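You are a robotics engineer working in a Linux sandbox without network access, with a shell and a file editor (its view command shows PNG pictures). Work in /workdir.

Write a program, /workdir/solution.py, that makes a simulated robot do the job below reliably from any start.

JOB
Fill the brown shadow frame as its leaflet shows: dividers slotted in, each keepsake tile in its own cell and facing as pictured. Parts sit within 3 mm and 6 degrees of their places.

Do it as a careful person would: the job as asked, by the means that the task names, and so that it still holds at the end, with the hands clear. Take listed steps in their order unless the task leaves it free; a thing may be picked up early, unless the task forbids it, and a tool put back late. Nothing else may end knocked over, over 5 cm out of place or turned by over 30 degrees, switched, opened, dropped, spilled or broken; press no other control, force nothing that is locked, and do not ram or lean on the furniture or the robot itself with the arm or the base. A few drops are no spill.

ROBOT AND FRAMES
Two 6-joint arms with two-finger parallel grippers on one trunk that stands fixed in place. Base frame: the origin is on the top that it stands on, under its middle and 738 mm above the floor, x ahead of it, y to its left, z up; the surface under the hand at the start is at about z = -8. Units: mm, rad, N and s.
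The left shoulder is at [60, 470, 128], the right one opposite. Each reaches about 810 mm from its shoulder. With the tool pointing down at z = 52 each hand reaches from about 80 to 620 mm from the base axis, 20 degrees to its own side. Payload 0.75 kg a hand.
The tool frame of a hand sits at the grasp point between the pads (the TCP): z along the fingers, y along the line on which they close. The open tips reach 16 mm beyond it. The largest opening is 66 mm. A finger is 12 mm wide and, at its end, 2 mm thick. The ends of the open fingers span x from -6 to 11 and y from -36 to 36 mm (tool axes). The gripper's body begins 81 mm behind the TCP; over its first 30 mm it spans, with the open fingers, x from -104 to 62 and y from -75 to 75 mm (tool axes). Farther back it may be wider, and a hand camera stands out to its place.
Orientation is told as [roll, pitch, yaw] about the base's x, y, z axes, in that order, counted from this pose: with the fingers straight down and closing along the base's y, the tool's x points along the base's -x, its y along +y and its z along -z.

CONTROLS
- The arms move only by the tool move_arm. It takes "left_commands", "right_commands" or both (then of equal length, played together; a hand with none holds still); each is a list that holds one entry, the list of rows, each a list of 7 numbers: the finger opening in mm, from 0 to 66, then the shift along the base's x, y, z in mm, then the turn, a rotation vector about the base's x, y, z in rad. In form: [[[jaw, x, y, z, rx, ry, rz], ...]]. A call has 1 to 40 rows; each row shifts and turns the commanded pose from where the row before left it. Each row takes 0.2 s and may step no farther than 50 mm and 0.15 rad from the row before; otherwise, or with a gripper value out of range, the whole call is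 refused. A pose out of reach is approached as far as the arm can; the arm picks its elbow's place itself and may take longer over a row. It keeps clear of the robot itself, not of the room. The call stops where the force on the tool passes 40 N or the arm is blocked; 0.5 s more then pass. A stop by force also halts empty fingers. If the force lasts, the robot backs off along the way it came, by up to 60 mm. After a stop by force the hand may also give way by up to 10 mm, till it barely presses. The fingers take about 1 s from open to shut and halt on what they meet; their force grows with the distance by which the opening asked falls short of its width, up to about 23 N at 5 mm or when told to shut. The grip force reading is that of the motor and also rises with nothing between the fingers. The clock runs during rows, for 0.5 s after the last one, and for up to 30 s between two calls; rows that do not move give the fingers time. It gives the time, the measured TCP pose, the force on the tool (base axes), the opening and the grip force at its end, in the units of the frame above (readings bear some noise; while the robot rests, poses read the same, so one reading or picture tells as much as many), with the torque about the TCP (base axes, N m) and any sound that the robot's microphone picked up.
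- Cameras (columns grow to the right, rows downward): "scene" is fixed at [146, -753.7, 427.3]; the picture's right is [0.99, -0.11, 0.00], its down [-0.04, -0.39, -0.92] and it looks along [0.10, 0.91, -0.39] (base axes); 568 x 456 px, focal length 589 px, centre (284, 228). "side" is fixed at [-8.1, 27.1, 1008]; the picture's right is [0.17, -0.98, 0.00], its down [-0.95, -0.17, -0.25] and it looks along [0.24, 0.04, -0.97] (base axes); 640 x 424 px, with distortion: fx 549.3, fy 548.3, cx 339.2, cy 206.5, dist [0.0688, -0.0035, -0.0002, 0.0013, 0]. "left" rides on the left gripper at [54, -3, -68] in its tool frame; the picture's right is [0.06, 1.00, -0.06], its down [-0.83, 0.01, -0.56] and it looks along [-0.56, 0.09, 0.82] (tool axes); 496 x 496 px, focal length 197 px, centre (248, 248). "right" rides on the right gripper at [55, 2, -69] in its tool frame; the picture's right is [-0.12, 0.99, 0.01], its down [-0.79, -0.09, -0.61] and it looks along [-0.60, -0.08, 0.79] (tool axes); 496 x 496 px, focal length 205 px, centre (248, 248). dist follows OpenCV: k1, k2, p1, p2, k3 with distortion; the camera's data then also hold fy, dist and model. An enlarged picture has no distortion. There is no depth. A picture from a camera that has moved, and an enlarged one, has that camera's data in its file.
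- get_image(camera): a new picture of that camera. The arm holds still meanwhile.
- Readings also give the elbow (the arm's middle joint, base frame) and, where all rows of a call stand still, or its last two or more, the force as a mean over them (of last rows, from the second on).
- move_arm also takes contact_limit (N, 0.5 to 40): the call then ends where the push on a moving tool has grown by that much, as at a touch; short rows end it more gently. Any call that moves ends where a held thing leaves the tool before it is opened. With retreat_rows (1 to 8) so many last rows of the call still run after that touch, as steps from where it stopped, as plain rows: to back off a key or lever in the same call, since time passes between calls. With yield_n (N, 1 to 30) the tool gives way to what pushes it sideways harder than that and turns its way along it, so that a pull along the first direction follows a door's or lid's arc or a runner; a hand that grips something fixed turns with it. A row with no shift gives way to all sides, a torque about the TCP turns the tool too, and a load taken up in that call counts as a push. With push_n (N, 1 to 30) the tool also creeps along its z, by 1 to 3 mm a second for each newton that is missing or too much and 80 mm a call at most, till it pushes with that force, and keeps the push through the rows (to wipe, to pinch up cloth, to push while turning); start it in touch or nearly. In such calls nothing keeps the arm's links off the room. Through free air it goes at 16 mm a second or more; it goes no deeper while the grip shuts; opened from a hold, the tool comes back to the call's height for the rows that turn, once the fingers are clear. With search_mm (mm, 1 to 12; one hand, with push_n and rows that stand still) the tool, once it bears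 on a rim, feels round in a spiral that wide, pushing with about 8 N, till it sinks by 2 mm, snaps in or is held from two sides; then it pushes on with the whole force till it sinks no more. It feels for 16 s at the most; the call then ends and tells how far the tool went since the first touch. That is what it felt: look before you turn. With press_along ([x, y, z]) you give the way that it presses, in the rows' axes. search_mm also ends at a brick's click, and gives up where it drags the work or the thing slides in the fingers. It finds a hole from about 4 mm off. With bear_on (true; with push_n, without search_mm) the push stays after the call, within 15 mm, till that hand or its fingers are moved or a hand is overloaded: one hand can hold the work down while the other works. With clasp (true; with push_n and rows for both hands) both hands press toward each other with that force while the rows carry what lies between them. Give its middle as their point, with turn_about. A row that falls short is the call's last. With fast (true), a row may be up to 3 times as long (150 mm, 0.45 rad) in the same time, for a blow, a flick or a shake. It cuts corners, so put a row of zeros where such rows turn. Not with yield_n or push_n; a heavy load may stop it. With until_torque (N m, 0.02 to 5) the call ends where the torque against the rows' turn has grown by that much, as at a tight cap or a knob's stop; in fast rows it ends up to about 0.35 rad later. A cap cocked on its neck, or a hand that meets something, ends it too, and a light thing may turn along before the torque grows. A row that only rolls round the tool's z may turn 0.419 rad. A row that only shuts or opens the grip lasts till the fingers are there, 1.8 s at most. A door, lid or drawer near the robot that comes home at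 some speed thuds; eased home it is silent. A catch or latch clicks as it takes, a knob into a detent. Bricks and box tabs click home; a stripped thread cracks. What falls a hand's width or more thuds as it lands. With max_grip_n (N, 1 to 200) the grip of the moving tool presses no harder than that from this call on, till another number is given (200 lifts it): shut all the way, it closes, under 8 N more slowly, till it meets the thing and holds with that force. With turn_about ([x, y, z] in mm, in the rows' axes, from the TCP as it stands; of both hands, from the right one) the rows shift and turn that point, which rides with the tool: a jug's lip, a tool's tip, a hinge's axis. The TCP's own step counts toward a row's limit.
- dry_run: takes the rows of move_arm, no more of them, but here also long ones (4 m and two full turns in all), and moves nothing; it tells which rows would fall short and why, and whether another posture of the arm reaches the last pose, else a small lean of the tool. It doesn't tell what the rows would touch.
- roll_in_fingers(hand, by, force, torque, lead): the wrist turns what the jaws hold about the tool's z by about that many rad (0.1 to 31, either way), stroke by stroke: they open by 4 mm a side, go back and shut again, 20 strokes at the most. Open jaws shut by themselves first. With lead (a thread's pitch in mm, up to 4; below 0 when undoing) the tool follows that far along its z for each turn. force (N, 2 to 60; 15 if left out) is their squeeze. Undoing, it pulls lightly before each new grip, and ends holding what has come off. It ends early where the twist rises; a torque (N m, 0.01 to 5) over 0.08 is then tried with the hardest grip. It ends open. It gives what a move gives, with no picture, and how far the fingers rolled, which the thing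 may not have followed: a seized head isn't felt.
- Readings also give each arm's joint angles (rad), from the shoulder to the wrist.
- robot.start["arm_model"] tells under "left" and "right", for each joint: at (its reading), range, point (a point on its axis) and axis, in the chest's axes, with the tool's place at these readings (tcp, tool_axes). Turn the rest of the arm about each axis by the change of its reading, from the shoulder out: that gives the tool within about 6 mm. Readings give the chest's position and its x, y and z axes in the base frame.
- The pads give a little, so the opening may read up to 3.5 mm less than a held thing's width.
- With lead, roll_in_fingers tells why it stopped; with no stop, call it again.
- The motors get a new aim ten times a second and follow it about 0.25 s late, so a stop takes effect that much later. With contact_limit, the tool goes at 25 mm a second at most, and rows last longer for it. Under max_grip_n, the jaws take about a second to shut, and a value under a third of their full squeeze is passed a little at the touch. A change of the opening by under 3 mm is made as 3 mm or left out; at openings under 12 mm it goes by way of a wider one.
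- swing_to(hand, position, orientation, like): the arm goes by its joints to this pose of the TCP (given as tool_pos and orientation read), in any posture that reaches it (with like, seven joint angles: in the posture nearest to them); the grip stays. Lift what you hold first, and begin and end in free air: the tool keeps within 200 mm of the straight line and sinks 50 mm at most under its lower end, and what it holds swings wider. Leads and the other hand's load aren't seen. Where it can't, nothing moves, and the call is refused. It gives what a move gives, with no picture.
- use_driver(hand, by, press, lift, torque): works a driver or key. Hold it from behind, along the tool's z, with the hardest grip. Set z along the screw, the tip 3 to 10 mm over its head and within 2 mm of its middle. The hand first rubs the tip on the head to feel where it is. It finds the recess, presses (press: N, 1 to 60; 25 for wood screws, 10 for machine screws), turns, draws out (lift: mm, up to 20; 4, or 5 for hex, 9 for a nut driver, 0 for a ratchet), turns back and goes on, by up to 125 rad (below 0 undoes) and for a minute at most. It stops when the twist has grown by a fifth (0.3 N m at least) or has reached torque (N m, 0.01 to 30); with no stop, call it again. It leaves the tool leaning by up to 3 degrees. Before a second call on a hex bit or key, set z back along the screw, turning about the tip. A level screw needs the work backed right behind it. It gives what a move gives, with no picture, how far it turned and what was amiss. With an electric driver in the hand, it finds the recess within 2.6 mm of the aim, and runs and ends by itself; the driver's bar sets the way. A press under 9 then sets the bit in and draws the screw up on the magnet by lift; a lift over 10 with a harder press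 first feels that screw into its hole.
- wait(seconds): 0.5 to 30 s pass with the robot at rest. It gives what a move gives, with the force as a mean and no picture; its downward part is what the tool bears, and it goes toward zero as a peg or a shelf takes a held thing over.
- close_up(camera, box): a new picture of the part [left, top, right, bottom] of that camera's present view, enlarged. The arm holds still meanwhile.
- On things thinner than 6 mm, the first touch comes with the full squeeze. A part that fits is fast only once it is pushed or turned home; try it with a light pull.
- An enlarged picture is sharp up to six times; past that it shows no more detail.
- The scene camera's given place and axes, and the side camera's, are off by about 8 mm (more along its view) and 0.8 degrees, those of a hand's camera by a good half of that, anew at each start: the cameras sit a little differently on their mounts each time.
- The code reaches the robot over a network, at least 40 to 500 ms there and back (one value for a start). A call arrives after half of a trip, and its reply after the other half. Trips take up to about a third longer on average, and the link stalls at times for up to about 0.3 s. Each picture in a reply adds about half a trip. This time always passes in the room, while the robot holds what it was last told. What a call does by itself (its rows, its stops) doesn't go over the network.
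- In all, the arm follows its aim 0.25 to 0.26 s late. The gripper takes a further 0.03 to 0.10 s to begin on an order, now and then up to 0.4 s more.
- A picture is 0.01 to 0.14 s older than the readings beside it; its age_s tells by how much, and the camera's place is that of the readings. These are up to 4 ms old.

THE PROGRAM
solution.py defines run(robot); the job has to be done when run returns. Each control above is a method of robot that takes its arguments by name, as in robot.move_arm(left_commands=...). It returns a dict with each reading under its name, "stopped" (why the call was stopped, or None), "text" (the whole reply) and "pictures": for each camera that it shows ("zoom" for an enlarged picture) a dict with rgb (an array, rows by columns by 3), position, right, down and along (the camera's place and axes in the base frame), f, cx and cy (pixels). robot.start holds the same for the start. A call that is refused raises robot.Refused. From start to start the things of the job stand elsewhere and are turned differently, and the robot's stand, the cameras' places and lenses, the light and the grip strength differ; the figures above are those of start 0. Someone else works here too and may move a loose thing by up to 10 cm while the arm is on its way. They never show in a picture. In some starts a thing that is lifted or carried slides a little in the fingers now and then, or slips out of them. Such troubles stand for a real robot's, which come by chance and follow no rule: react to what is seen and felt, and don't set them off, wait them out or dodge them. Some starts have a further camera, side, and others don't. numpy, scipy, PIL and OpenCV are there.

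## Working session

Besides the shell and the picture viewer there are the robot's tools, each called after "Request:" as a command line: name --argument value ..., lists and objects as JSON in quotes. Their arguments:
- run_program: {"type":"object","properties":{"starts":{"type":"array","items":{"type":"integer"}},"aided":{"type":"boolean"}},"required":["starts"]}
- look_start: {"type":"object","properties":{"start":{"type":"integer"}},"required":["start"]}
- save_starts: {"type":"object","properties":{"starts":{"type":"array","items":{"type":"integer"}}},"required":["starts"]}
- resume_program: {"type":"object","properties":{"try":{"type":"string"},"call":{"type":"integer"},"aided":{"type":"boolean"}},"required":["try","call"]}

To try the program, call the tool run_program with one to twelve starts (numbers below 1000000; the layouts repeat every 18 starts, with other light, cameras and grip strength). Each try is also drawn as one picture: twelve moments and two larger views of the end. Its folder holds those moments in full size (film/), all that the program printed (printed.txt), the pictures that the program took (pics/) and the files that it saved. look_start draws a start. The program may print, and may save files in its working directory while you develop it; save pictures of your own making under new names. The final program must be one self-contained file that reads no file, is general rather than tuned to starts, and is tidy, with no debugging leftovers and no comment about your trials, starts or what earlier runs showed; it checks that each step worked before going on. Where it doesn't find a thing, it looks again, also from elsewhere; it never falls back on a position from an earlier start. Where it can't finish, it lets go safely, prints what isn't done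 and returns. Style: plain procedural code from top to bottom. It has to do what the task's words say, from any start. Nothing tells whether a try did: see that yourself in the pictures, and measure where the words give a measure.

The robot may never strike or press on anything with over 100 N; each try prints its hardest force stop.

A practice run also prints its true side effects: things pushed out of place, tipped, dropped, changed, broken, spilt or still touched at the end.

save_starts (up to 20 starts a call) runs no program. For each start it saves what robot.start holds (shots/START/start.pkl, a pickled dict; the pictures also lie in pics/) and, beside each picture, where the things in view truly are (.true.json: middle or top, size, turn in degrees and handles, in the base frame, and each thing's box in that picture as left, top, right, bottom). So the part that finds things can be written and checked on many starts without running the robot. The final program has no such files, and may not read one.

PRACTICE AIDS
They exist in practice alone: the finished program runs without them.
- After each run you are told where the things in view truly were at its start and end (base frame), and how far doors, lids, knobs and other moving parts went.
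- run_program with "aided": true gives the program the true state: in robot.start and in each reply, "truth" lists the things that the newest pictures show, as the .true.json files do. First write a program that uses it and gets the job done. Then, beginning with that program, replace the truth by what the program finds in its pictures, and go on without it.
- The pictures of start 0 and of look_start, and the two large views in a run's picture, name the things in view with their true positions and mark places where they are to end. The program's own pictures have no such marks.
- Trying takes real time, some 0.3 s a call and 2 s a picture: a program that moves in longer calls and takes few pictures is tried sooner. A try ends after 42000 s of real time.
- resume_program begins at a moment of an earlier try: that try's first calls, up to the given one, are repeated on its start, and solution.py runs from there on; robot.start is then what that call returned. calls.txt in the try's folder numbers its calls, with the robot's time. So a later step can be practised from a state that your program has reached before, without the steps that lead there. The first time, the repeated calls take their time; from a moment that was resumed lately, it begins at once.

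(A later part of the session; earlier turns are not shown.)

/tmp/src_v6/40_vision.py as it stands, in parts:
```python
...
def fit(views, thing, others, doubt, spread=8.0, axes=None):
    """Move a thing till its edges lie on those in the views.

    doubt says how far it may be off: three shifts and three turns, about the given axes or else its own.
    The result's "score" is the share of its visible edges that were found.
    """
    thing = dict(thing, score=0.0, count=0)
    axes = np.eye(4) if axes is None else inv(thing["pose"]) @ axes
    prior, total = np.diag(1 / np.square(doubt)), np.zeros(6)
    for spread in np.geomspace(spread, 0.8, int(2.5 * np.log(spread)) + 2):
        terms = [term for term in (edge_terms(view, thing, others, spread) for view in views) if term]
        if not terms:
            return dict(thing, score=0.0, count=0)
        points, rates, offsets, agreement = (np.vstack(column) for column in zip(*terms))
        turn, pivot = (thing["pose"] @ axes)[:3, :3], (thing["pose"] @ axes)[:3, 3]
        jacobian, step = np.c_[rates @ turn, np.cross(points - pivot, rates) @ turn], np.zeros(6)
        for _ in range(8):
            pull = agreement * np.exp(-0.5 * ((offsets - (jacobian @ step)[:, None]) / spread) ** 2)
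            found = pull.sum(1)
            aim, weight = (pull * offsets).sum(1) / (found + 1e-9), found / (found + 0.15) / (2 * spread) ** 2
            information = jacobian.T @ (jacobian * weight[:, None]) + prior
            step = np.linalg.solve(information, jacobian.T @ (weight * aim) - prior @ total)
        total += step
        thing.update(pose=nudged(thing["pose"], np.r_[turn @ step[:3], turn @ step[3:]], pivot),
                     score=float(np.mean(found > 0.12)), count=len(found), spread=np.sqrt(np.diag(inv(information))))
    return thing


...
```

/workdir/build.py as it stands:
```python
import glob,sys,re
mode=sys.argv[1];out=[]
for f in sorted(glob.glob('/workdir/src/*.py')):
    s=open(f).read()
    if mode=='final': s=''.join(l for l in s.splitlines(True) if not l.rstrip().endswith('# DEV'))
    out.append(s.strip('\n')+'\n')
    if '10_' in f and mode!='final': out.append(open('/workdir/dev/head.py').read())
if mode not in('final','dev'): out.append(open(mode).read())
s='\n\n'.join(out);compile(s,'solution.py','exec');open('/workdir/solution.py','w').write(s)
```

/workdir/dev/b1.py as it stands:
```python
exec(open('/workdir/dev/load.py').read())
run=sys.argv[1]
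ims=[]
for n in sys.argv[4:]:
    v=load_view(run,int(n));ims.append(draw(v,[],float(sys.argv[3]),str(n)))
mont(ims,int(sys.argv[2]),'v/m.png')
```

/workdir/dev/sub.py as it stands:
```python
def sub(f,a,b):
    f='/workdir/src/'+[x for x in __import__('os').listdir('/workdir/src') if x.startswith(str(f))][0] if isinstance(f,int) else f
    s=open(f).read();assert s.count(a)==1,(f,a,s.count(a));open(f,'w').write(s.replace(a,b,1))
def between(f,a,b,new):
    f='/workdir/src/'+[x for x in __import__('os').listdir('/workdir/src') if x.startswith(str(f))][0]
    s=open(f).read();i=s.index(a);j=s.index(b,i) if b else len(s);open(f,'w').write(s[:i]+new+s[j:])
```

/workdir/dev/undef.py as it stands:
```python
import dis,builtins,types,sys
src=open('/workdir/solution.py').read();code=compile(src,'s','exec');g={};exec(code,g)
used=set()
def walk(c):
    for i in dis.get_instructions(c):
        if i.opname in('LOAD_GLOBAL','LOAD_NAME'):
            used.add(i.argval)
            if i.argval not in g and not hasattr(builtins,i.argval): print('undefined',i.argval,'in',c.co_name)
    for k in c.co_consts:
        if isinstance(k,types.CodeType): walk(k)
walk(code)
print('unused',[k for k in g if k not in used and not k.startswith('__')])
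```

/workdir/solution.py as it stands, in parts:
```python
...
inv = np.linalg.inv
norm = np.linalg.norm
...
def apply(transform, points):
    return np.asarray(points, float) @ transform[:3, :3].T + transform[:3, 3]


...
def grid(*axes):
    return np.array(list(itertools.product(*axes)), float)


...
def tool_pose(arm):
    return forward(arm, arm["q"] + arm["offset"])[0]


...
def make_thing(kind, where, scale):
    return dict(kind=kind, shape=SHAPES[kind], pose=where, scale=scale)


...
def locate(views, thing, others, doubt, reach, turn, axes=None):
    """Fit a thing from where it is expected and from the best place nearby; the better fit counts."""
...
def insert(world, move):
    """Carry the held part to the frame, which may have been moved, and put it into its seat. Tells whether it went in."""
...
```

```bash
cd /workdir && grep -n '"spread"' src/*.py; python3 - <<'E'
import glob
n=0
for f in sorted(glob.glob('runs/0[345]*/log.txt')):
    L=open(f).read().split('\n');last=''
    if not any(l.startswith('plan') for l in L): continue
    n+=1
    for i,l in enumerate(L):
        if l.startswith('== pick'): last=l[8:22]
        if 'left the tool' in l:
            nxt=[x[:95] for x in L[i+1:i+8] if x.startswith(('set down','tile'))][:2]
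            print(f[5:18],last,'|',L[i-1][:14],'|',nxt)
print(n)
E
awk 'length>132 {print FILENAME": "FNR": "length}' solution.py
```

```text
033_start14/l truck right 0. |     hold 105 [ | ['set down False [ 264.64 -167.74   66.69]', 'tile truck 106 (0.86, 329, array([ 264.31, -168.21,   -1.54,    0.44,   -0.04, -178.22]))']
033_start2/lo short left 2.5 |   pressing [0. | []
033_start2/lo short left 3.0 |   pressing [-0 | []
033_start8/lo short left 2.3 | shut 21.0 21.8 | ['set down False [251.28  56.01 109.81]']
033_start8/lo star right 0.2 |     hold 144 [ | ['set down False [ 184.5  -220.68   58.91]', 'tile star 145 (0.45, 271, array([ 172.33, -270.81,   -3.49,   -0.24,   -0.1 ,   31.2 ]))']
044_start62/l short left 4.2 | shut 21.4 21.8 | ['set down False [339.13  -1.18  29.29]']
044_start66/l short right 0. | shut 20.7 21.3 | ['set down False [179.08  -0.91  -3.25]']
044_start66/l short right 0. | stopped in row | ['set down False [219.07  -0.38 119.27]']
044_start66/l spool right 2. | relocate frame | ['set down False [189.78 -11.31  15.22]', 'tile spool 261 (0.79, 242, array([203.64, -24.64,  -8.92,  -0.24,  -0.24,  -4.15]))']
044_start66/l spool left 4.1 |     frame 299  | ['set down False [189.52  -0.05 -10.96]', 'tile spool 303 (0.95, 198, array([246.69,   6.66,  -8.37,  -0.53,   0.02, 156.62]))']
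046_start69/l short left 2.0 | shut 20.8 21.8 | ['set down False [213.96 322.92  35.7 ]']
046_start70/l photo right 5. |     hold 133 [ | ['set down False [126.38  30.28  20.01]', 'tile photo 134 (0.98, 318, array([125.37,  32.59,  -6.38,  -0.13,  -0.25,   0.14]))']
046_start78/l long left 2.8  | shut 19.6 20.4 | ['set down False [ 14.6  229.55  56.94]']
046_start80/l short left 1.0 | shut 21.0 21.9 | ['set down False [319.55 221.35  39.36]']
048_start72/l long left 0.8  | shut 21.3 22.1 | ['set down False [308.03 311.61  35.53]']
048_start72/l long left 2.2  | shut 21.3 22.1 | ['set down False [306.61 310.96  35.58]']
048_start72/l long left 2.2  | shut 21.3 22.1 | ['set down False [304.85 312.19  30.44]']
048_start72/l long left 3.6  | shut 21.3 22.1 | ['set down False [298.1  313.41  32.31]']
048_start72/l long left 3.8  | shut 21.3 22.1 | ['set down False [291.77 318.04  29.84]']
048_start72/l long left 3.7  | shut 21.3 22.1 | ['set down False [283.5  318.65  31.71]']
048_start72/l long left 4.4  | shut 21.3 22.0 | ['set down False [278.47 319.78  31.56]']
048_start72/l long left 4.5  | shut 21.3 22.1 | ['set down False [269.36 322.73  32.86]']
048_start72/l long left 4.9  | shut 21.3 22.1 | ['set down False [260.66 323.75  31.27]']
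048_start72/l long left 3.7  | shut 21.3 22.1 | ['set down False [258.55 325.26  33.72]']
048_start72/l long left 5.4  | shut 21.3 22.2 | ['set down False [260.77 326.22  34.01]']
048_start72/l long left 4.7  | shut 21.3 22.1 | ['set down False [250.12 332.    31.4 ]']
048_start72/l long left 4.6  | shut 21.3 22.0 | ['set down False [241.49 328.38  38.47]']
048_start72/l long left 4.7  | shut 21.3 22.2 | ['set down False [237.55 333.93  32.35]']
048_start72/l long left 5.7  | shut 21.3 22.1 | ['set down False [237.17 330.91  33.86]']
048_start76/l long left 1.4  | shut 22.7 23.6 | ['set down False [132.93 323.1   34.06]']
048_start85/l truck right 1. |     hold 102 [ | ['set down False [ 376.79 -225.44   66.31]', 'tile truck 103 (0.89, 317, array([ 376.88, -225.96,   -2.38,   -0.34,   -0.31,   66.68]))']
048_start87/l short left 1.7 |   pressing [0. | ['set down True [ 123.59 -119.63    7.36]']
048_start87/l short left 1.7 | shut 21.0 21.8 | ['set down False [213.41 325.71  34.07]']
056_start110/ long left 1.1  |   stays? stand | ['set down False [213.93 169.18  65.83]']
056_start99/l truck right 0. |     hold 86 [0 | ['set down False [224.65 -56.47  27.69]', 'tile truck 87 (0.83, 326, array([225.68, -56.45,  -3.65,  -0.15,  -0.79,  -0.91]))']
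057_start112/ short left 0.2 |   stays? stand | ['set down False [273.71 141.79  72.01]']
057_start128/ spool right 0. |     hold 92 [0 | ['set down False [189.4  -60.32  17.88]', 'tile spool 93 (0.85, 195, array([190.74, -70.65,  -7.21,  -0.17,  -0.09,  16.3 ]))']
057_start128/ photo right 0. | shut 34.1 34.3 | ['set down False [ 433.31 -168.85   23.91]', 'tile photo 111 (0.99, 297, array([ 432.65, -170.01,   -8.87,   -0.04,   -0.03,   18.46]))']
71
solution.py: 657: 134
solution.py: 1022: 133
solution.py: 1720: 133
```

```bash
cd /workdir; grep -A12 "hold 144" runs/033_start8/log.txt | cut -c1-140; python3 dev/b1.py runs/033_start8 2 0.9 144 145
```

```text
    hold 144 [0.17 0.58] 215 [-0.5  -0.24 -0.09  0.01 -0.24 -3.36]
STOP stopped in row 5 (right hand): the held thing left the tool; the commanded pose is now the measured one []
set down False [ 184.5  -220.68   58.91]
tile star 145 (0.45, 271, array([ 172.33, -270.81,   -3.49,   -0.24,   -0.1 ,   31.2 ]))
no route left [339.65 154.44 300.17] [254.15 168.65 296.8 ]
tile star 153 (0.94, 262, array([ 175.08, -272.31,   -4.82,    0.29,   -0.35, -112.88]))
  facing [2.87 0.74]
== pick star right 0.2 [  -3.6    -4.16   36.84   -0.     -0.   -108.  ]
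hover 154 0.75 301 [-0.59 -0.38  0.29 -0.58 -0.11  0.01]
shut 26.9 27.9 [-0.14 -0.26 -0.77  0.   -0.01  0.  ]
    hold 155 [0.18 0.62] 215 [-0.4   0.28  0.27 -0.14 -0.31  0.14]
    frame 156 0.9 244 [-0.67 -0.55 -0.8  -0.52  0.27 -0.18]
    frame 157 0.9 236 [-0.05 -0.19 -0.19  0.05 -0.01  0.06]
```

View /workdir/v/m.png

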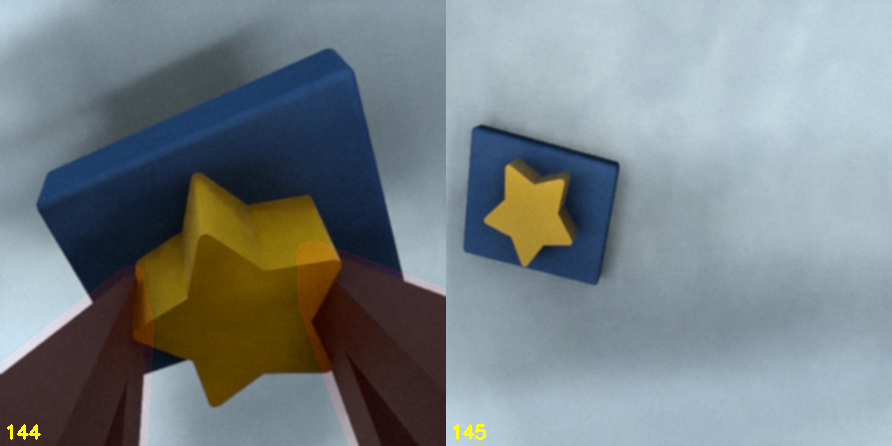

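```bash
cd /workdir && python3 - <<'E'
import sys;sys.path.insert(0,'dev')
from sub import *
s=open('src/40_vision.py').read()
if 'spread=np.sqrt' in s:
    sub(40,''', count=len(found), spread=np.sqrt(np.diag(inv(information))))''',''', count=len(found))''')
E
grep -n '"spread"\|spread=' src/*.py; python3 build.py final; awk 'length>132 {print FNR": "$0}' solution.py; python3 dev/undef.py; python3 -m pyflakes solution.py 2>&1 | head; grep -n "#" solution.py | grep -v -- "-----" ; tail -28 solution.py
```

```text
src/40_vision.py:142:def fit(views, thing, others, doubt, spread=8.0, axes=None):
657:     roots = [apply(tool_pose(arm), grid((-25, 19), side * (arm["opening"] / 2 + np.array([8, 150])), (-50, -29))) for side in (-1, 1)]
1022:     fits = [locate(views, make_thing("leaflet", guess["pose"], 1.0), [], (15, 15, 2, 0.01, 0.01, 0.1), 45, 0.1) for guess in guesses]
1720:     frame["shape"] = frame["shape"] + [dict(piece, frame=within @ piece["frame"], edges=np.zeros((0, 6))) for piece in part["shape"]]
unused ['run']
python3.13: No module named pyflakes
88:# The hand as balls in the tool's frame: x, y, z and radius.
297:# A shape is a list of prisms. Sizes are those of a kit whose frame is 184 mm long; the kit's scale is measured.
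437:# A view is a picture with its camera's pose; a thing is a shape with a pose and a scale.
1186:# Where each part can be pinched: x, y, the direction in which the fingers close, the width there, and a cost.
1735:# Of several parts of a kind, the one whose state comes first here is taken first.
        empty_hands(world)
        for part in [part for part in world["loose"] if part["kind"] == kind and lies_over(middle_of(part), world["frame"], 0)]:
            seat = min(seats, key=lambda seat: norm(difference(world["frame"]["pose"] @ seat, part["pose"])[3:]))
            if is_seated(world, look_into_frame(world), part, seat):
                build_in(world, part, seat)
                return True
    return False


def run(robot):
    world = make_world(robot)
    undone = ["long", "long", "short", "short"] + list(BASE_COLOURS)
    try:
        if get_bearings(world):
            for kind, seats in steps_of(world):
                if not put_in(world, kind, seats):
                    break
            for kind in still_seated(world):
                undone.remove(kind)
        else:
            print("The frame, its leaflet or the dividers' stand could not be made out.")
    except robot.Refused as refusal:
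        print("The robot refused a call:", refusal)
    empty_hands(world)
    for arm in 2 * list(world["arms"].values()):
        park(world, arm)
    names = [kind + (" divider" if kind in HALF_LENGTH else " tile") for kind in undone]
    print("Not in the frame: " + ", ".join(names) + "." if names else "The frame is filled as its leaflet shows.")
```

```bash
cd /workdir && python3 - <<'E'
import sys;sys.path.insert(0,'dev')
from sub import *
sub(40,'''    roots = [apply(tool_pose(arm), grid((-25, 19), side * (arm["opening"] / 2 + np.array([8, 150])), (-50, -29))) for side in (-1, 1)]
''','''    span = arm["opening"] / 2 + np.array([8, 150])
    roots = [apply(tool_pose(arm), grid((-25, 19), side * span, (-50, -29))) for side in (-1, 1)]
''')
sub(65,'''    fits = [locate(views, make_thing("leaflet", guess["pose"], 1.0), [], (15, 15, 2, 0.01, 0.01, 0.1), 45, 0.1) for guess in guesses]
''','''    doubt = (15, 15, 2, 0.01, 0.01, 0.1)
    fits = [locate(views, make_thing("leaflet", guess["pose"], 1.0), [], doubt, 45, 0.1) for guess in guesses]
''')
sub(80,'''    frame["shape"] = frame["shape"] + [dict(piece, frame=within @ piece["frame"], edges=np.zeros((0, 6))) for piece in part["shape"]]
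''','''    pieces = [dict(piece, frame=within @ piece["frame"], edges=np.zeros((0, 6))) for piece in part["shape"]]
    frame["shape"] = frame["shape"] + pieces
''')
sub(90,'''    except robot.Refused as refusal:
        print("The robot refused a call:", refusal)
''','''    except (robot.Refused, ValueError, cv2.error) as trouble:
        print("The work was broken off:", trouble)
''')
E
python3 build.py final; python3 dev/undef.py; grep -c DEV solution.py; rm -rf /tmp/src_v7; cp -r src /tmp/src_v7; cp solution.py /tmp/final_v7.py; md5sum solution.py
```

```text
unused ['run']
0
96aee8fd696554a052775437f8234b6e  solution.py
```

Request:
run_program --starts '[108,109,111,113,114,115,118,119,120,121,122,124]'

```text
start 108: the program ran to its end; ended at 1093 s after 587 calls; force stops 0; side effects: none; picture: runs/058_start108/film.png
truly, at the start (base frame, mm): shadow frame middle [232.0, -112.0, 6.0], turned 130.0 degrees; long divider middle [255.0, 340.0, 11.0], turned -110.0 degrees; short divider middle [314.0, 314.0, 11.0], turned 73.0 degrees; long divider middle [295.0, 317.0, 11.0], turned -114.0 degrees; short divider middle [353.0, 302.0, 11.0], turned 73.0 degrees; toy truck tile middle [160.0, 180.0, 10.0], turned 142.0 degrees; thread spool tile middle [314.0, 130.0, 13.0], turned 77.0 degrees; heart tile middle [429.0, -220.0, 9.0], turned -64.0 degrees; star tile middle [345.0, 40.0, 9.0], turned 77.0 degrees; photo block tile middle [304.0, -237.0, 9.0], turned 66.0 degrees; divider stand middle [295.0, 320.0, 0.0], turned -107.0 degrees; frame leaflet middle [553.0, 166.0, 120.0], turned -75.0 degrees
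truly, at the end (base frame, mm): shadow frame middle [229.0, -113.0, 6.0], turned 130.0 degrees; long divider middle [246.0, -99.0, 8.0], turned -50.0 degrees; short divider middle [247.0, -135.0, 8.0], turned 40.0 degrees; long divider middle [212.0, -128.0, 8.0], turned 130.0 degrees; short divider middle [211.0, -91.0, 8.0], turned -141.0 degrees; toy truck tile middle [229.0, -113.0, 15.0], turned 130.0 degrees; thread spool tile middle [230.0, -187.0, 18.0], turned 130.0 degrees; heart tile middle [157.0, -98.0, 14.0], turned 129.0 degrees; star tile middle [300.0, -129.0, 14.0], turned 130.0 degrees; photo block tile middle [228.0, -40.0, 14.0], turned 129.0 degrees; title cover middle [355.0, -459.0, 10.0], turned -75.0 degrees; divider stand middle [292.0, 321.0, 0.0], turned -107.0 degrees; pink album page middle [269.0, -482.0, 11.0], turned -75.0 degrees; yellow album page middle [441.0, -435.0, 11.0], turned -75.0 degrees; page rest middle [373.0, -526.0, 0.0], turned -75.0 degrees; frame leaflet middle [553.0, 166.0, 120.0], turned -75.0 degrees
The frame is filled as its leaflet shows.

start 109: the program ran to its end; ended at 1408 s after 712 calls; force stops 0; side effects: none; picture: runs/058_start109/film.png
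truly, at the start (base frame, mm): shadow frame middle [194.0, 36.0, 14.0], turned 14.0 degrees; long divider middle [177.0, 243.0, 19.0], turned -57.0 degrees; short divider middle [250.0, 290.0, 20.0], turned 123.0 degrees; long divider middle [213.0, 266.0, 19.0], turned -57.0 degrees; short divider middle [286.0, 313.0, 20.0], turned 136.0 degrees; toy truck tile middle [322.0, -186.0, 18.0], turned 9.0 degrees; thread spool tile middle [354.0, -294.0, 21.0], turned 73.0 degrees; heart tile middle [247.0, -330.0, 17.0], turned -117.0 degrees; star tile middle [411.0, -23.0, 17.0], turned -47.0 degrees; photo block tile middle [504.0, -176.0, 17.0], turned -15.0 degrees; frame leaflet middle [547.0, 76.0, 123.0], turned -77.0 degrees; divider stand middle [231.0, 278.0, 8.0], turned -57.0 degrees
truly, at the end (base frame, mm): shadow frame middle [195.0, 42.0, 14.0], turned 14.0 degrees; long divider middle [201.0, 18.0, 16.0], turned 14.0 degrees; short divider middle [225.0, 49.0, 16.0], turned -76.0 degrees; long divider middle [189.0, 66.0, 16.0], turned 14.0 degrees; short divider middle [165.0, 35.0, 16.0], turned 104.0 degrees; toy truck tile middle [194.0, 42.0, 24.0], turned 13.0 degrees; thread spool tile middle [124.0, 75.0, 27.0], turned -166.0 degrees; heart tile middle [244.0, 104.0, 23.0], turned 14.0 degrees; star tile middle [147.0, -21.0, 23.0], turned 14.0 degrees; photo block tile middle [267.0, 10.0, 23.0], turned 14.0 degrees; divider stand middle [229.0, 276.0, 8.0], turned -57.0 degrees; pink album page middle [375.0, -518.0, 18.0], turned -94.0 degrees; title cover middle [472.0, -525.0, 16.0], turned -94.0 degrees; page rest middle [466.0, -604.0, 7.0], turned -94.0 degrees; back cover middle [365.0, -676.0, 34.0], turned -94.0 degrees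; yellow album page middle [568.0, -531.0, 18.0], turned -94.0 degrees
The frame is filled as its leaflet shows.

start 111: the program ran to its end; ended at 1216 s after 625 calls; force stops 0; side effects: none; picture: runs/058_start111/film.png
truly, at the start (base frame, mm): shadow frame middle [309.0, 76.0, 4.0], turned -54.0 degrees; long divider middle [244.0, 339.0, 10.0], turned -57.0 degrees; short divider middle [316.0, 360.0, 10.0], turned 105.0 degrees; long divider middle [290.0, 372.0, 10.0], turned -76.0 degrees; short divider middle [353.0, 370.0, 10.0], turned 105.0 degrees; toy truck tile middle [216.0, -164.0, 9.0], turned 166.0 degrees; thread spool tile middle [361.0, -100.0, 11.0], turned -84.0 degrees; heart tile middle [333.0, -279.0, 8.0], turned 106.0 degrees; star tile middle [297.0, -147.0, 8.0], turned 3.0 degrees; photo block tile middle [398.0, -198.0, 8.0], turned -162.0 degrees; divider stand middle [298.0, 355.0, -1.0], turned -75.0 degrees; frame leaflet middle [580.0, 140.0, 120.0], turned -86.0 degrees
truly, at the end (base frame, mm): shadow frame middle [317.0, 79.0, 4.0], turned -55.0 degrees; long divider middle [300.0, 66.0, 7.0], turned -55.0 degrees; short divider middle [301.0, 101.0, 7.0], turned -144.0 degrees; long divider middle [335.0, 91.0, 7.0], turned -55.0 degrees; short divider middle [333.0, 57.0, 7.0], turned -145.0 degrees; toy truck tile middle [317.0, 78.0, 13.0], turned -54.0 degrees; thread spool tile middle [320.0, 148.0, 16.0], turned -55.0 degrees; heart tile middle [384.0, 59.0, 12.0], turned -54.0 degrees; star tile middle [250.0, 98.0, 12.0], turned -54.0 degrees; photo block tile middle [314.0, 10.0, 12.0], turned -55.0 degrees; title cover middle [339.0, -432.0, 10.0], turned -91.0 degrees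; pink album page middle [252.0, -431.0, 11.0], turned -91.0 degrees; divider stand middle [295.0, 355.0, -1.0], turned -74.0 degrees; yellow album page middle [425.0, -433.0, 11.0], turned -91.0 degrees; page rest middle [338.0, -508.0, 0.0], turned -91.0 degrees; back cover middle [251.0, -584.0, 27.0], turned -91.0 degrees
The frame is filled as its leaflet shows.

start 113: the program ran to its end; ended at 1457 s after 765 calls; force stops 0; side effects: none; picture: runs/058_start113/film.png
truly, at the start (base frame, mm): shadow frame middle [170.0, 111.0, 10.0], turned -105.0 degrees; long divider middle [267.0, 342.0, 16.0], turned -86.0 degrees; short divider middle [352.0, 327.0, 16.0], turned 88.0 degrees; long divider middle [313.0, 328.0, 16.0], turned -92.0 degrees; short divider middle [391.0, 325.0, 16.0], turned 88.0 degrees; toy truck tile middle [163.0, -121.0, 15.0], turned -89.0 degrees; thread spool tile middle [336.0, -352.0, 17.0], turned -114.0 degrees; heart tile middle [412.0, -250.0, 14.0], turned -101.0 degrees; star tile middle [257.0, -138.0, 14.0], turned -178.0 degrees; photo block tile middle [36.0, -180.0, 14.0], turned -141.0 degrees; frame leaflet middle [494.0, 29.0, 122.0], turned -94.0 degrees; divider stand middle [332.0, 328.0, 5.0], turned -92.0 degrees
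truly, at the end (base frame, mm): shadow frame middle [168.0, 114.0, 10.0], turned -105.0 degrees; long divider middle [189.0, 108.0, 13.0], turned -105.0 degrees; short divider middle [160.0, 87.0, 13.0], turned 164.0 degrees; long divider middle [146.0, 120.0, 13.0], turned -105.0 degrees; short divider middle [175.0, 141.0, 13.0], turned -15.0 degrees; toy truck tile middle [167.0, 115.0, 20.0], turned -105.0 degrees; thread spool tile middle [224.0, 157.0, 22.0], turned -105.0 degrees; heart tile middle [195.0, 49.0, 19.0], turned -105.0 degrees; star tile middle [139.0, 180.0, 19.0], turned -105.0 degrees; photo block tile middle [110.0, 73.0, 19.0], turned -106.0 degrees; divider stand middle [326.0, 326.0, 5.0], turned -93.0 degrees; title cover middle [327.0, -487.0, 14.0], turned -93.0 degrees; pink album page middle [227.0, -482.0, 15.0], turned -93.0 degrees; yellow album page middle [426.0, -491.0, 15.0], turned -93.0 degrees; page rest middle [323.0, -564.0, 5.0], turned -93.0 degrees; back cover middle [221.0, -638.0, 31.0], turned -93.0 degrees
The frame is filled as its leaflet shows.

start 114: the program ran to its end; ended at 1165 s after 634 calls; force stops 0; side effects: none; picture: runs/058_start114/film.png
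truly, at the start (base frame, mm): shadow frame middle [188.0, 58.0, 4.0], turned 124.0 degrees; long divider middle [6.0, 254.0, -7.0], turned -66.0 degrees; short divider middle [113.0, 284.0, 9.0], turned 93.0 degrees; long divider middle [59.0, 286.0, 9.0], turned -70.0 degrees; short divider middle [149.0, 295.0, 9.0], turned 107.0 degrees; toy truck tile middle [258.0, -308.0, 8.0], turned -27.0 degrees; thread spool tile middle [227.0, -89.0, 10.0], turned -53.0 degrees; heart tile middle [116.0, -88.0, 7.0], turned 169.0 degrees; star tile middle [58.0, -337.0, 7.0], turned -91.0 degrees; photo block tile middle [257.0, -220.0, 7.0], turned -180.0 degrees; frame leaflet middle [461.0, 68.0, 119.0], turned -66.0 degrees; divider stand middle [95.0, 279.0, -1.0], turned -73.0 degrees
truly, at the end (base frame, mm): shadow frame middle [182.0, 56.0, 4.0], turned 124.0 degrees; long divider middle [164.0, 45.0, 6.0], turned 124.0 degrees; short divider middle [196.0, 34.0, 6.0], turned 34.0 degrees; long divider middle [199.0, 68.0, 6.0], turned -56.0 degrees; short divider middle [167.0, 78.0, 6.0], turned 34.0 degrees; toy truck tile middle [181.0, 56.0, 12.0], turned 123.0 degrees; thread spool tile middle [176.0, -11.0, 15.0], turned -56.0 degrees; heart tile middle [118.0, 78.0, 12.0], turned 123.0 degrees; star tile middle [245.0, 35.0, 12.0], turned 123.0 degrees; photo block tile middle [187.0, 123.0, 12.0], turned 123.0 degrees; pink album page middle [291.0, -515.0, 10.0], turned -81.0 degrees; title cover middle [385.0, -501.0, 9.0], turned -81.0 degrees; yellow album page middle [480.0, -486.0, 10.0], turned -81.0 degrees; divider stand middle [95.0, 279.0, -1.0], turned -73.0 degrees; page rest middle [396.0, -574.0, -1.0], turned -81.0 degrees; back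 cover middle [313.0, -661.0, 26.0], turned -81.0 degrees
The frame is filled as its leaflet shows.

start 115: the program ran to its end; ended at 1077 s after 581 calls; force stops 0; side effects: none; picture: runs/058_start115/film.png
truly, at the start (base frame, mm): shadow frame middle [245.0, 93.0, 9.0], turned -65.0 degrees; long divider middle [2.0, 263.0, 15.0], turned -95.0 degrees; short divider middle [69.0, 246.0, 15.0], turned 85.0 degrees; long divider middle [28.0, 250.0, 15.0], turned -95.0 degrees; short divider middle [110.0, 243.0, 15.0], turned 85.0 degrees; toy truck tile middle [505.0, -214.0, 14.0], turned 122.0 degrees; thread spool tile middle [251.0, -227.0, 16.0], turned 179.0 degrees; heart tile middle [311.0, -111.0, 13.0], turned 39.0 degrees; star tile middle [225.0, -152.0, 13.0], turned -140.0 degrees; photo block tile middle [122.0, 6.0, 13.0], turned 39.0 degrees; frame leaflet middle [460.0, 221.0, 126.0], turned -68.0 degrees; yellow album page middle [443.0, -375.0, 13.0], turned -72.0 degrees; divider stand middle [48.0, 248.0, 3.0], turned -95.0 degrees; title cover middle [362.0, -401.0, 12.0], turned -72.0 degrees; pink album page middle [281.0, -427.0, 13.0], turned -72.0 degrees
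truly, at the end (base frame, mm): shadow frame middle [241.0, 89.0, 9.0], turned -65.0 degrees; long divider middle [219.0, 79.0, 12.0], turned -65.0 degrees; short divider middle [228.0, 116.0, 12.0], turned -155.0 degrees; long divider middle [261.0, 99.0, 12.0], turned -65.0 degrees; short divider middle [253.0, 62.0, 12.0], turned -155.0 degrees; toy truck tile middle [241.0, 89.0, 19.0], turned -65.0 degrees; thread spool tile middle [258.0, 163.0, 21.0], turned 115.0 degrees; heart tile middle [307.0, 56.0, 18.0], turned -64.0 degrees; star tile middle [173.0, 123.0, 18.0], turned -65.0 degrees; photo block tile middle [223.0, 16.0, 18.0], turned -65.0 degrees; pink album page middle [281.0, -427.0, 13.0], turned -72.0 degrees; title cover middle [362.0, -401.0, 12.0], turned -72.0 degrees; frame leaflet middle [460.0, 221.0, 126.0], turned -68.0 degrees; yellow album page middle [443.0, -375.0, 13.0], turned -72.0 degrees; page rest middle [385.0, -472.0, 3.0], turned -72.0 degrees; back cover middle [327.0, -570.0, 29.0], turned -72.0 degrees
The frame is filled as its leaflet shows.

start 118: the program ran to its end; ended at 1194 s after 541 calls; force stops 0; side effects: none; picture: runs/058_start118/film.png
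truly, at the start (base frame, mm): shadow frame middle [174.0, 26.0, 7.0], turned -85.0 degrees; long divider middle [8.0, 243.0, 12.0], turned -66.0 degrees; short divider middle [91.0, 274.0, 12.0], turned 113.0 degrees; long divider middle [30.0, 266.0, 12.0], turned -70.0 degrees; short divider middle [125.0, 289.0, 12.0], turned 113.0 degrees; toy truck tile middle [214.0, -189.0, 11.0], turned 4.0 degrees; thread spool tile middle [37.0, -251.0, 14.0], turned 124.0 degrees; heart tile middle [306.0, -373.0, 10.0], turned -101.0 degrees; star tile middle [290.0, -179.0, 10.0], turned -50.0 degrees; photo block tile middle [72.0, -167.0, 10.0], turned -136.0 degrees; frame leaflet middle [468.0, 1.0, 121.0], turned -75.0 degrees; divider stand middle [73.0, 267.0, 2.0], turned -67.0 degrees
truly, at the end (base frame, mm): shadow frame middle [174.0, 25.0, 7.0], turned -85.0 degrees; long divider middle [152.0, 23.0, 9.0], turned -85.0 degrees; short divider middle [176.0, -2.0, 9.0], turned -175.0 degrees; long divider middle [194.0, 27.0, 9.0], turned -85.0 degrees; short divider middle [171.0, 51.0, 9.0], turned -175.0 degrees; toy truck tile middle [173.0, 24.0, 16.0], turned -86.0 degrees; thread spool tile middle [211.0, 81.0, 18.0], turned -85.0 degrees; heart tile middle [219.0, -25.0, 15.0], turned -85.0 degrees; star tile middle [127.0, 75.0, 15.0], turned -86.0 degrees; photo block tile middle [136.0, -32.0, 15.0], turned -85.0 degrees; yellow album page middle [352.0, -530.0, 14.0], turned -71.0 degrees; title cover middle [269.0, -560.0, 12.0], turned -71.0 degrees; pink album page middle [185.0, -589.0, 14.0], turned -71.0 degrees; divider stand middle [72.0, 267.0, 2.0], turned -67.0 degrees; page rest middle [292.0, -627.0, 3.0], turned -71.0 degrees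; green album page middle [400.0, -664.0, 14.0], turned -71.0 degrees
The frame is filled as its leaflet shows.

start 119: the program ran to its end; ended at 1231 s after 575 calls; force stops 0; side effects: none; picture: runs/058_start119/film.png
truly, at the start (base frame, mm): shadow frame middle [281.0, 55.0, 5.0], turned 84.0 degrees; long divider middle [239.0, 337.0, 11.0], turned -117.0 degrees; short divider middle [329.0, 302.0, 11.0], turned -133.0 degrees; long divider middle [277.0, 318.0, 11.0], turned -117.0 degrees; short divider middle [367.0, 283.0, 11.0], turned -131.0 degrees; toy truck tile middle [212.0, -218.0, 10.0], turned -86.0 degrees; thread spool tile middle [335.0, -334.0, 13.0], turned -58.0 degrees; heart tile middle [355.0, -160.0, 9.0], turned 152.0 degrees; star tile middle [293.0, -263.0, 9.0], turned 162.0 degrees; photo block tile middle [83.0, -66.0, 9.0], turned 169.0 degrees; divider stand middle [311.0, 312.0, 0.0], turned -117.0 degrees; frame leaflet middle [544.0, 112.0, 116.0], turned -87.0 degrees
truly, at the end (base frame, mm): shadow frame middle [279.0, 56.0, 5.0], turned 84.0 degrees; long divider middle [302.0, 54.0, 8.0], turned -96.0 degrees; short divider middle [275.0, 26.0, 8.0], turned 174.0 degrees; long divider middle [255.0, 58.0, 8.0], turned -96.0 degrees; short divider middle [282.0, 86.0, 8.0], turned 174.0 degrees; toy truck tile middle [278.0, 57.0, 16.0], turned 84.0 degrees; thread spool tile middle [224.0, 0.0, 18.0], turned -96.0 degrees; heart tile middle [237.0, 122.0, 14.0], turned 84.0 degrees; star tile middle [319.0, -8.0, 14.0], turned 85.0 degrees; photo block tile middle [332.0, 112.0, 14.0], turned 84.0 degrees; divider stand middle [310.0, 312.0, 0.0], turned -117.0 degrees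; pink album page middle [237.0, -504.0, 11.0], turned -101.0 degrees; title cover middle [333.0, -523.0, 9.0], turned -101.0 degrees; yellow album page middle [429.0, -542.0, 11.0], turned -101.0 degrees; page rest middle [320.0, -592.0, 0.0], turned -101.0 degrees; back cover middle [210.0, -642.0, 27.0], turned -101.0 degrees
The frame is filled as its leaflet shows.

start 120: the program ran to its end; ended at 1091 s after 604 calls; force stops 0; side effects: none; picture: runs/058_start120/film.png
truly, at the start (base frame, mm): shadow frame middle [334.0, 45.0, 6.0], turned -80.0 degrees; long divider middle [111.0, 236.0, 11.0], turned -86.0 degrees; short divider middle [183.0, 237.0, 11.0], turned -94.0 degrees; long divider middle [144.0, 237.0, 11.0], turned -80.0 degrees; short divider middle [221.0, 243.0, 11.0], turned 100.0 degrees; toy truck tile middle [408.0, -264.0, 10.0], turned 118.0 degrees; thread spool tile middle [171.0, -303.0, 13.0], turned 135.0 degrees; heart tile middle [309.0, -116.0, 9.0], turned 53.0 degrees; star tile middle [317.0, -333.0, 9.0], turned 106.0 degrees; photo block tile middle [107.0, 57.0, 9.0], turned -82.0 degrees; frame leaflet middle [535.0, 55.0, 118.0], turned -78.0 degrees; divider stand middle [164.0, 233.0, 0.0], turned -80.0 degrees
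truly, at the end (base frame, mm): shadow frame middle [328.0, 44.0, 6.0], turned -80.0 degrees; long divider middle [350.0, 48.0, 8.0], turned -80.0 degrees; short divider middle [324.0, 71.0, 8.0], turned 10.0 degrees; long divider middle [307.0, 40.0, 8.0], turned -80.0 degrees; short divider middle [333.0, 17.0, 8.0], turned -170.0 degrees; toy truck tile middle [329.0, 44.0, 15.0], turned -81.0 degrees; thread spool tile middle [362.0, 106.0, 17.0], turned -80.0 degrees; heart tile middle [380.0, -3.0, 14.0], turned -80.0 degrees; star tile middle [275.0, 90.0, 14.0], turned -80.0 degrees; photo block tile middle [295.0, -18.0, 14.0], turned -80.0 degrees; pink album page middle [352.0, -524.0, 12.0], turned -115.0 degrees; divider stand middle [159.0, 231.0, 0.0], turned -80.0 degrees; title cover middle [431.0, -562.0, 11.0], turned -115.0 degrees; back cover middle [292.0, -649.0, 28.0], turned -115.0 degrees; page rest middle [402.0, -625.0, 1.0], turned -115.0 degrees; yellow album page middle [511.0, -600.0, 12.0], turned -115.0 degrees
The frame is filled as its leaflet shows.

start 121: the program ran to its end; ended at 1225 s after 624 calls; force stops 0; side effects: none; picture: runs/058_start121/film.png
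truly, at the start (base frame, mm): shadow frame middle [328.0, 3.0, 13.0], turned -84.0 degrees; long divider middle [192.0, 247.0, 18.0], turned -54.0 degrees; short divider middle [248.0, 295.0, 18.0], turned -58.0 degrees; long divider middle [220.0, 269.0, 18.0], turned -54.0 degrees; short divider middle [269.0, 308.0, 18.0], turned 125.0 degrees; toy truck tile middle [373.0, -226.0, 17.0], turned 67.0 degrees; thread spool tile middle [137.0, -175.0, 20.0], turned 97.0 degrees; heart tile middle [486.0, -289.0, 16.0], turned 136.0 degrees; star tile middle [149.0, -55.0, 16.0], turned 94.0 degrees; photo block tile middle [282.0, -379.0, 16.0], turned -94.0 degrees; frame leaflet middle [519.0, 87.0, 128.0], turned -84.0 degrees; divider stand middle [220.0, 274.0, 7.0], turned -55.0 degrees
truly, at the end (base frame, mm): shadow frame middle [325.0, 1.0, 13.0], turned -84.0 degrees; long divider middle [347.0, 4.0, 15.0], turned -84.0 degrees; short divider middle [321.0, 29.0, 15.0], turned 6.0 degrees; long divider middle [302.0, -1.0, 15.0], turned -84.0 degrees; short divider middle [327.0, -27.0, 15.0], turned -174.0 degrees; toy truck tile middle [325.0, 2.0, 22.0], turned -84.0 degrees; thread spool tile middle [362.0, 63.0, 25.0], turned 96.0 degrees; heart tile middle [375.0, -51.0, 21.0], turned -83.0 degrees; star tile middle [273.0, 53.0, 21.0], turned -83.0 degrees; photo block tile middle [286.0, -61.0, 21.0], turned -84.0 degrees; pink album page middle [326.0, -504.0, 17.0], turned -108.0 degrees; divider stand middle [220.0, 274.0, 7.0], turned -55.0 degrees; title cover middle [413.0, -533.0, 16.0], turned -108.0 degrees; page rest middle [388.0, -607.0, 7.0], turned -108.0 degrees; back cover middle [277.0, -652.0, 33.0], turned -108.0 degrees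; yellow album page middle [500.0, -562.0, 17.0], turned -108.0 degrees
The frame is filled as its leaflet shows.

start 122: the program ran to its end; ended at 1174 s after 598 calls; force stops 0; side effects: none; picture: runs/058_start122/film.png
truly, at the start (base frame, mm): shadow frame middle [173.0, 32.0, 13.0], turned -5.0 degrees; long divider middle [109.0, 289.0, 19.0], turned -101.0 degrees; short divider middle [151.0, 244.0, 19.0], turned 72.0 degrees; long divider middle [136.0, 262.0, 19.0], turned -106.0 degrees; short divider middle [192.0, 230.0, 19.0], turned 72.0 degrees; toy truck tile middle [264.0, -168.0, 18.0], turned -178.0 degrees; thread spool tile middle [378.0, 92.0, 21.0], turned 80.0 degrees; heart tile middle [111.0, -173.0, 17.0], turned 166.0 degrees; star tile middle [263.0, -355.0, 17.0], turned -13.0 degrees; photo block tile middle [394.0, -148.0, 17.0], turned -80.0 degrees; pink album page middle [349.0, -491.0, 17.0], turned -93.0 degrees; title cover middle [440.0, -496.0, 16.0], turned -93.0 degrees; yellow album page middle [530.0, -500.0, 17.0], turned -93.0 degrees; page rest middle [436.0, -572.0, 7.0], turned -93.0 degrees; back cover middle [342.0, -643.0, 33.0], turned -93.0 degrees; divider stand middle [130.0, 250.0, 7.0], turned -108.0 degrees
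truly, at the end (base frame, mm): shadow frame middle [172.0, 34.0, 13.0], turned -3.0 degrees; long divider middle [173.0, 58.0, 16.0], turned -3.0 degrees; short divider middle [141.0, 35.0, 16.0], turned 86.0 degrees; long divider middle [170.0, 10.0, 16.0], turned -3.0 degrees; short divider middle [202.0, 32.0, 16.0], turned 87.0 degrees; toy truck tile middle [171.0, 34.0, 23.0], turned -4.0 degrees; thread spool tile middle [112.0, 85.0, 26.0], turned -3.0 degrees; heart tile middle [236.0, 78.0, 22.0], turned -3.0 degrees; star tile middle [106.0, -11.0, 22.0], turned -3.0 degrees; photo block tile middle [230.0, -19.0, 22.0], turned -5.0 degrees; pink album page middle [349.0, -491.0, 17.0], turned -93.0 degrees; title cover middle [440.0, -496.0, 16.0], turned -93.0 degrees; divider stand middle [129.0, 251.0, 7.0], turned -107.0 degrees; page rest middle [436.0, -572.0, 7.0], turned -93.0 degrees; yellow album page middle [530.0, -500.0, 17.0], turned -93.0 degrees; back cover middle [342.0, -643.0, 33.0], turned -93.0 degrees
The frame is filled as its leaflet shows.

start 124: the program ran to its end; ended at 1691 s after 745 calls; force stops 0; side effects: none; picture: runs/058_start124/film.png
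truly, at the start (base frame, mm): shadow frame middle [254.0, 66.0, 8.0], turned -78.0 degrees; long divider middle [-5.0, 265.0, 13.0], turned -106.0 degrees; short divider middle [56.0, 254.0, 13.0], turned 73.0 degrees; long divider middle [31.0, 254.0, 13.0], turned -106.0 degrees; short divider middle [92.0, 243.0, 13.0], turned 56.0 degrees; toy truck tile middle [280.0, -265.0, 12.0], turned -28.0 degrees; thread spool tile middle [274.0, -138.0, 14.0], turned 2.0 degrees; heart tile middle [165.0, -274.0, 11.0], turned 147.0 degrees; star tile middle [138.0, -39.0, 11.0], turned 148.0 degrees; photo block tile middle [9.0, -90.0, 11.0], turned 40.0 degrees; yellow album page middle [428.0, -429.0, 13.0], turned -81.0 degrees; title cover middle [343.0, -442.0, 12.0], turned -81.0 degrees; page rest middle [355.0, -520.0, 3.0], turned -81.0 degrees; pink album page middle [259.0, -455.0, 13.0], turned -81.0 degrees; green album page middle [451.0, -586.0, 13.0], turned -81.0 degrees; teal album page middle [367.0, -599.0, 13.0], turned -81.0 degrees
truly, at the end (base frame, mm): shadow frame middle [250.0, 66.0, 8.0], turned -77.0 degrees; long divider middle [230.0, 61.0, 10.0], turned -77.0 degrees; short divider middle [256.0, 40.0, 10.0], turned -167.0 degrees; long divider middle [271.0, 71.0, 10.0], turned -77.0 degrees; short divider middle [244.0, 92.0, 10.0], turned -167.0 degrees; toy truck tile middle [250.0, 66.0, 17.0], turned -77.0 degrees; thread spool tile middle [280.0, 127.0, 19.0], turned -77.0 degrees; heart tile middle [304.0, 25.0, 16.0], turned -77.0 degrees; star tile middle [197.0, 109.0, 16.0], turned -76.0 degrees; photo block tile middle [222.0, 4.0, 16.0], turned -77.0 degrees; title cover middle [343.0, -442.0, 12.0], turned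 -81.0 degrees; pink album page middle [259.0, -455.0, 13.0], turned -81.0 degrees; frame leaflet middle [407.0, 196.0, 120.0], turned -75.0 degrees; yellow album page middle [428.0, -429.0, 13.0], turned -81.0 degrees; page rest middle [355.0, -520.0, 3.0], turned -81.0 degrees; back cover middle [282.0, -611.0, 29.0], turned -81.0 degrees
The frame is filled as its leaflet shows.
```

```bash
cd /workdir && cat > dev/g1.py <<'E'
import numpy as np,json,glob
# frame, long, short, long, short, truck, spool, heart, star, photo: x y z yaw
D={108:"229 -113 6 130;246 -99 8 -50;247 -135 8 40;212 -128 8 130;211 -91 8 -141;229 -113 15 130;230 -187 18 130;157 -98 14 129;300 -129 14 130;228 -40 14 129",
109:"195 42 14 14;201 18 16 14;225 49 16 -76;189 66 16 14;165 35 16 104;194 42 24 13;124 75 27 -166;244 104 23 14;147 -21 23 14;267 10 23 14",
111:"317 79 4 -55;300 66 7 -55;301 101 7 -144;335 91 7 -55;333 57 7 -145;317 78 13 -54;320 148 16 -55;384 59 12 -54;250 98 12 -54;314 10 12 -55",
113:"168 114 10 -105;189 108 13 -105;160 87 13 164;146 120 13 -105;175 141 13 -15;167 115 20 -105;224 157 22 -105;195 49 19 -105;139 180 19 -105;110 73 19 -106",
114:"182 56 4 124;164 45 6 124;196 34 6 34;199 68 6 -56;167 78 6 34;181 56 12 123;176 -11 15 -56;118 78 12 123;245 35 12 123;187 123 12 123",
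115:"241 89 9 -65;219 79 12 -65;228 116 12 -155;261 99 12 -65;253 62 12 -155;241 89 19 -65;258 163 21 115;307 56 18 -64;173 123 18 -65;223 16 18 -65",
118:"174 25 7 -85;152 23 9 -85;176 -2 9 -175;194 27 9 -85;171 51 9 -175;173 24 16 -86;211 81 18 -85;219 -25 15 -85;127 75 15 -86;136 -32 15 -85",
119:"279 56 5 84;302 54 8 -96;275 26 8 174;255 58 8 -96;282 86 8 174;278 57 16 84;224 0 18 -96;237 122 14 84;319 -8 14 85;332 112 14 84",
120:"328 44 6 -80;350 48 8 -80;324 71 8 10;307 40 8 -80;333 17 8 -170;329 44 15 -81;362 106 17 -80;380 -3 14 -80;275 90 14 -80;295 -18 14 -80",
121:"325 1 13 -84;347 4 15 -84;321 29 15 6;302 -1 15 -84;327 -27 15 -174;325 2 22 -84;362 63 25 96;375 -51 21 -83;273 53 21 -83;286 -61 21 -84",
122:"172 34 13 -3;173 58 16 -3;141 35 16 86;170 10 16 -3;202 32 16 87;171 34 23 -4;112 85 26 -3;236 78 22 -3;106 -11 22 -3;230 -19 22 -5",
124:"250 66 8 -77;230 61 10 -77;256 40 10 -167;271 71 10 -77;244 92 10 -167;250 66 17 -77;280 127 19 -77;304 25 16 -77;197 109 16 -76;222 4 16 -77"}
def scale(n):
    for f in glob.glob(f'shots/{n%18}/**/*.true.json',recursive=True):
        j=json.load(open(f));j=j if isinstance(j,list) else next(v for v in j.values() if isinstance(v,list))
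        for t in j:
            if t.get('name')=='shadow frame': return max(t['size'])/183.7
for n,s in D.items():
    a=np.array([r.split() for r in s.split(';')],float);k=scale(n);y=np.radians(a[0,3])
    R=np.array([[np.cos(y),-np.sin(y),0],[np.sin(y),np.cos(y),0],[0,0,1]]);p=(a[1:,:3]-a[0,:3])@R;t=a[1:,3]-a[0,3]
    h=lambda H:5.1+H/2-13.3
    want=np.array([(0,22.5*np.sign(p[0,1]),h(21.9)),(28.5*np.sign(p[1,0]),0,h(21.9)),(0,-22.5*np.sign(p[0,1]),h(21.9)),(-28.5*np.sign(p[1,0]),0,h(21.9)),
       (0,0,h(35.5)),(-57.1,45.1,h(41)),(57.1,45.1,h(34)),(-57.1,-45.1,h(34)),(57.1,-45.1,h(34))])*k
    per=np.array([180,180,180,180,360,180,360,360,360]);e=(t-[0,90,0,90,0,0,0,0,0]+per/2)%per-per/2
    print(n,round(k,3),'worst mm',np.linalg.norm(p-want,axis=1).max().round(1),'worst deg',abs(e).max())
E
python3 dev/g1.py; ls runs/058_start124; ls runs/058_start124/pics | head -5; for s in runs/058_*; do echo $s $(ls $s/pics | grep -c png) $(grep -c close_up $s/calls.txt) $(grep -ci "stop\|left the" $s/calls.txt); done; cmp solution.py runs/058_start124/solution.py && echo same
```

```text
108 1.002 worst mm 1.7 worst deg 1.0
109 1.083 worst mm 1.1 worst deg 1.0
111 0.958 worst mm 1.3 worst deg 1.0
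113 0.98 worst mm 1.8 worst deg 1.0
114 0.931 worst mm 1.6 worst deg 1.0
115 1.034 worst mm 1.5 worst deg 1.0
118 0.942 worst mm 2.0 worst deg 1.0
119 1.067 worst mm 2.2 worst deg 1.0
120 0.974 worst mm 1.3 worst deg 1.0
121 1.002 worst mm 2.0 worst deg 1.0
122 1.083 worst mm 1.8 worst deg 2.0
124 0.936 worst mm 1.8 worst deg 1.0
calls.txt
film
film.png
pics
printed.txt
solution.py
000_left.json
000_left.png
000_right.json
000_right.png
000_scene.json
runs/058_start108 126 122 0
runs/058_start109 164 160 0
runs/058_start111 134 130 0
runs/058_start113 148 144 0
runs/058_start114 130 126 0
runs/058_start115 130 126 0
runs/058_start118 115 111 0
runs/058_start119 118 114 0
runs/058_start120 123 119 0
runs/058_start121 129 125 0
runs/058_start122 126 122 0
runs/058_start124 156 152 0
same
```

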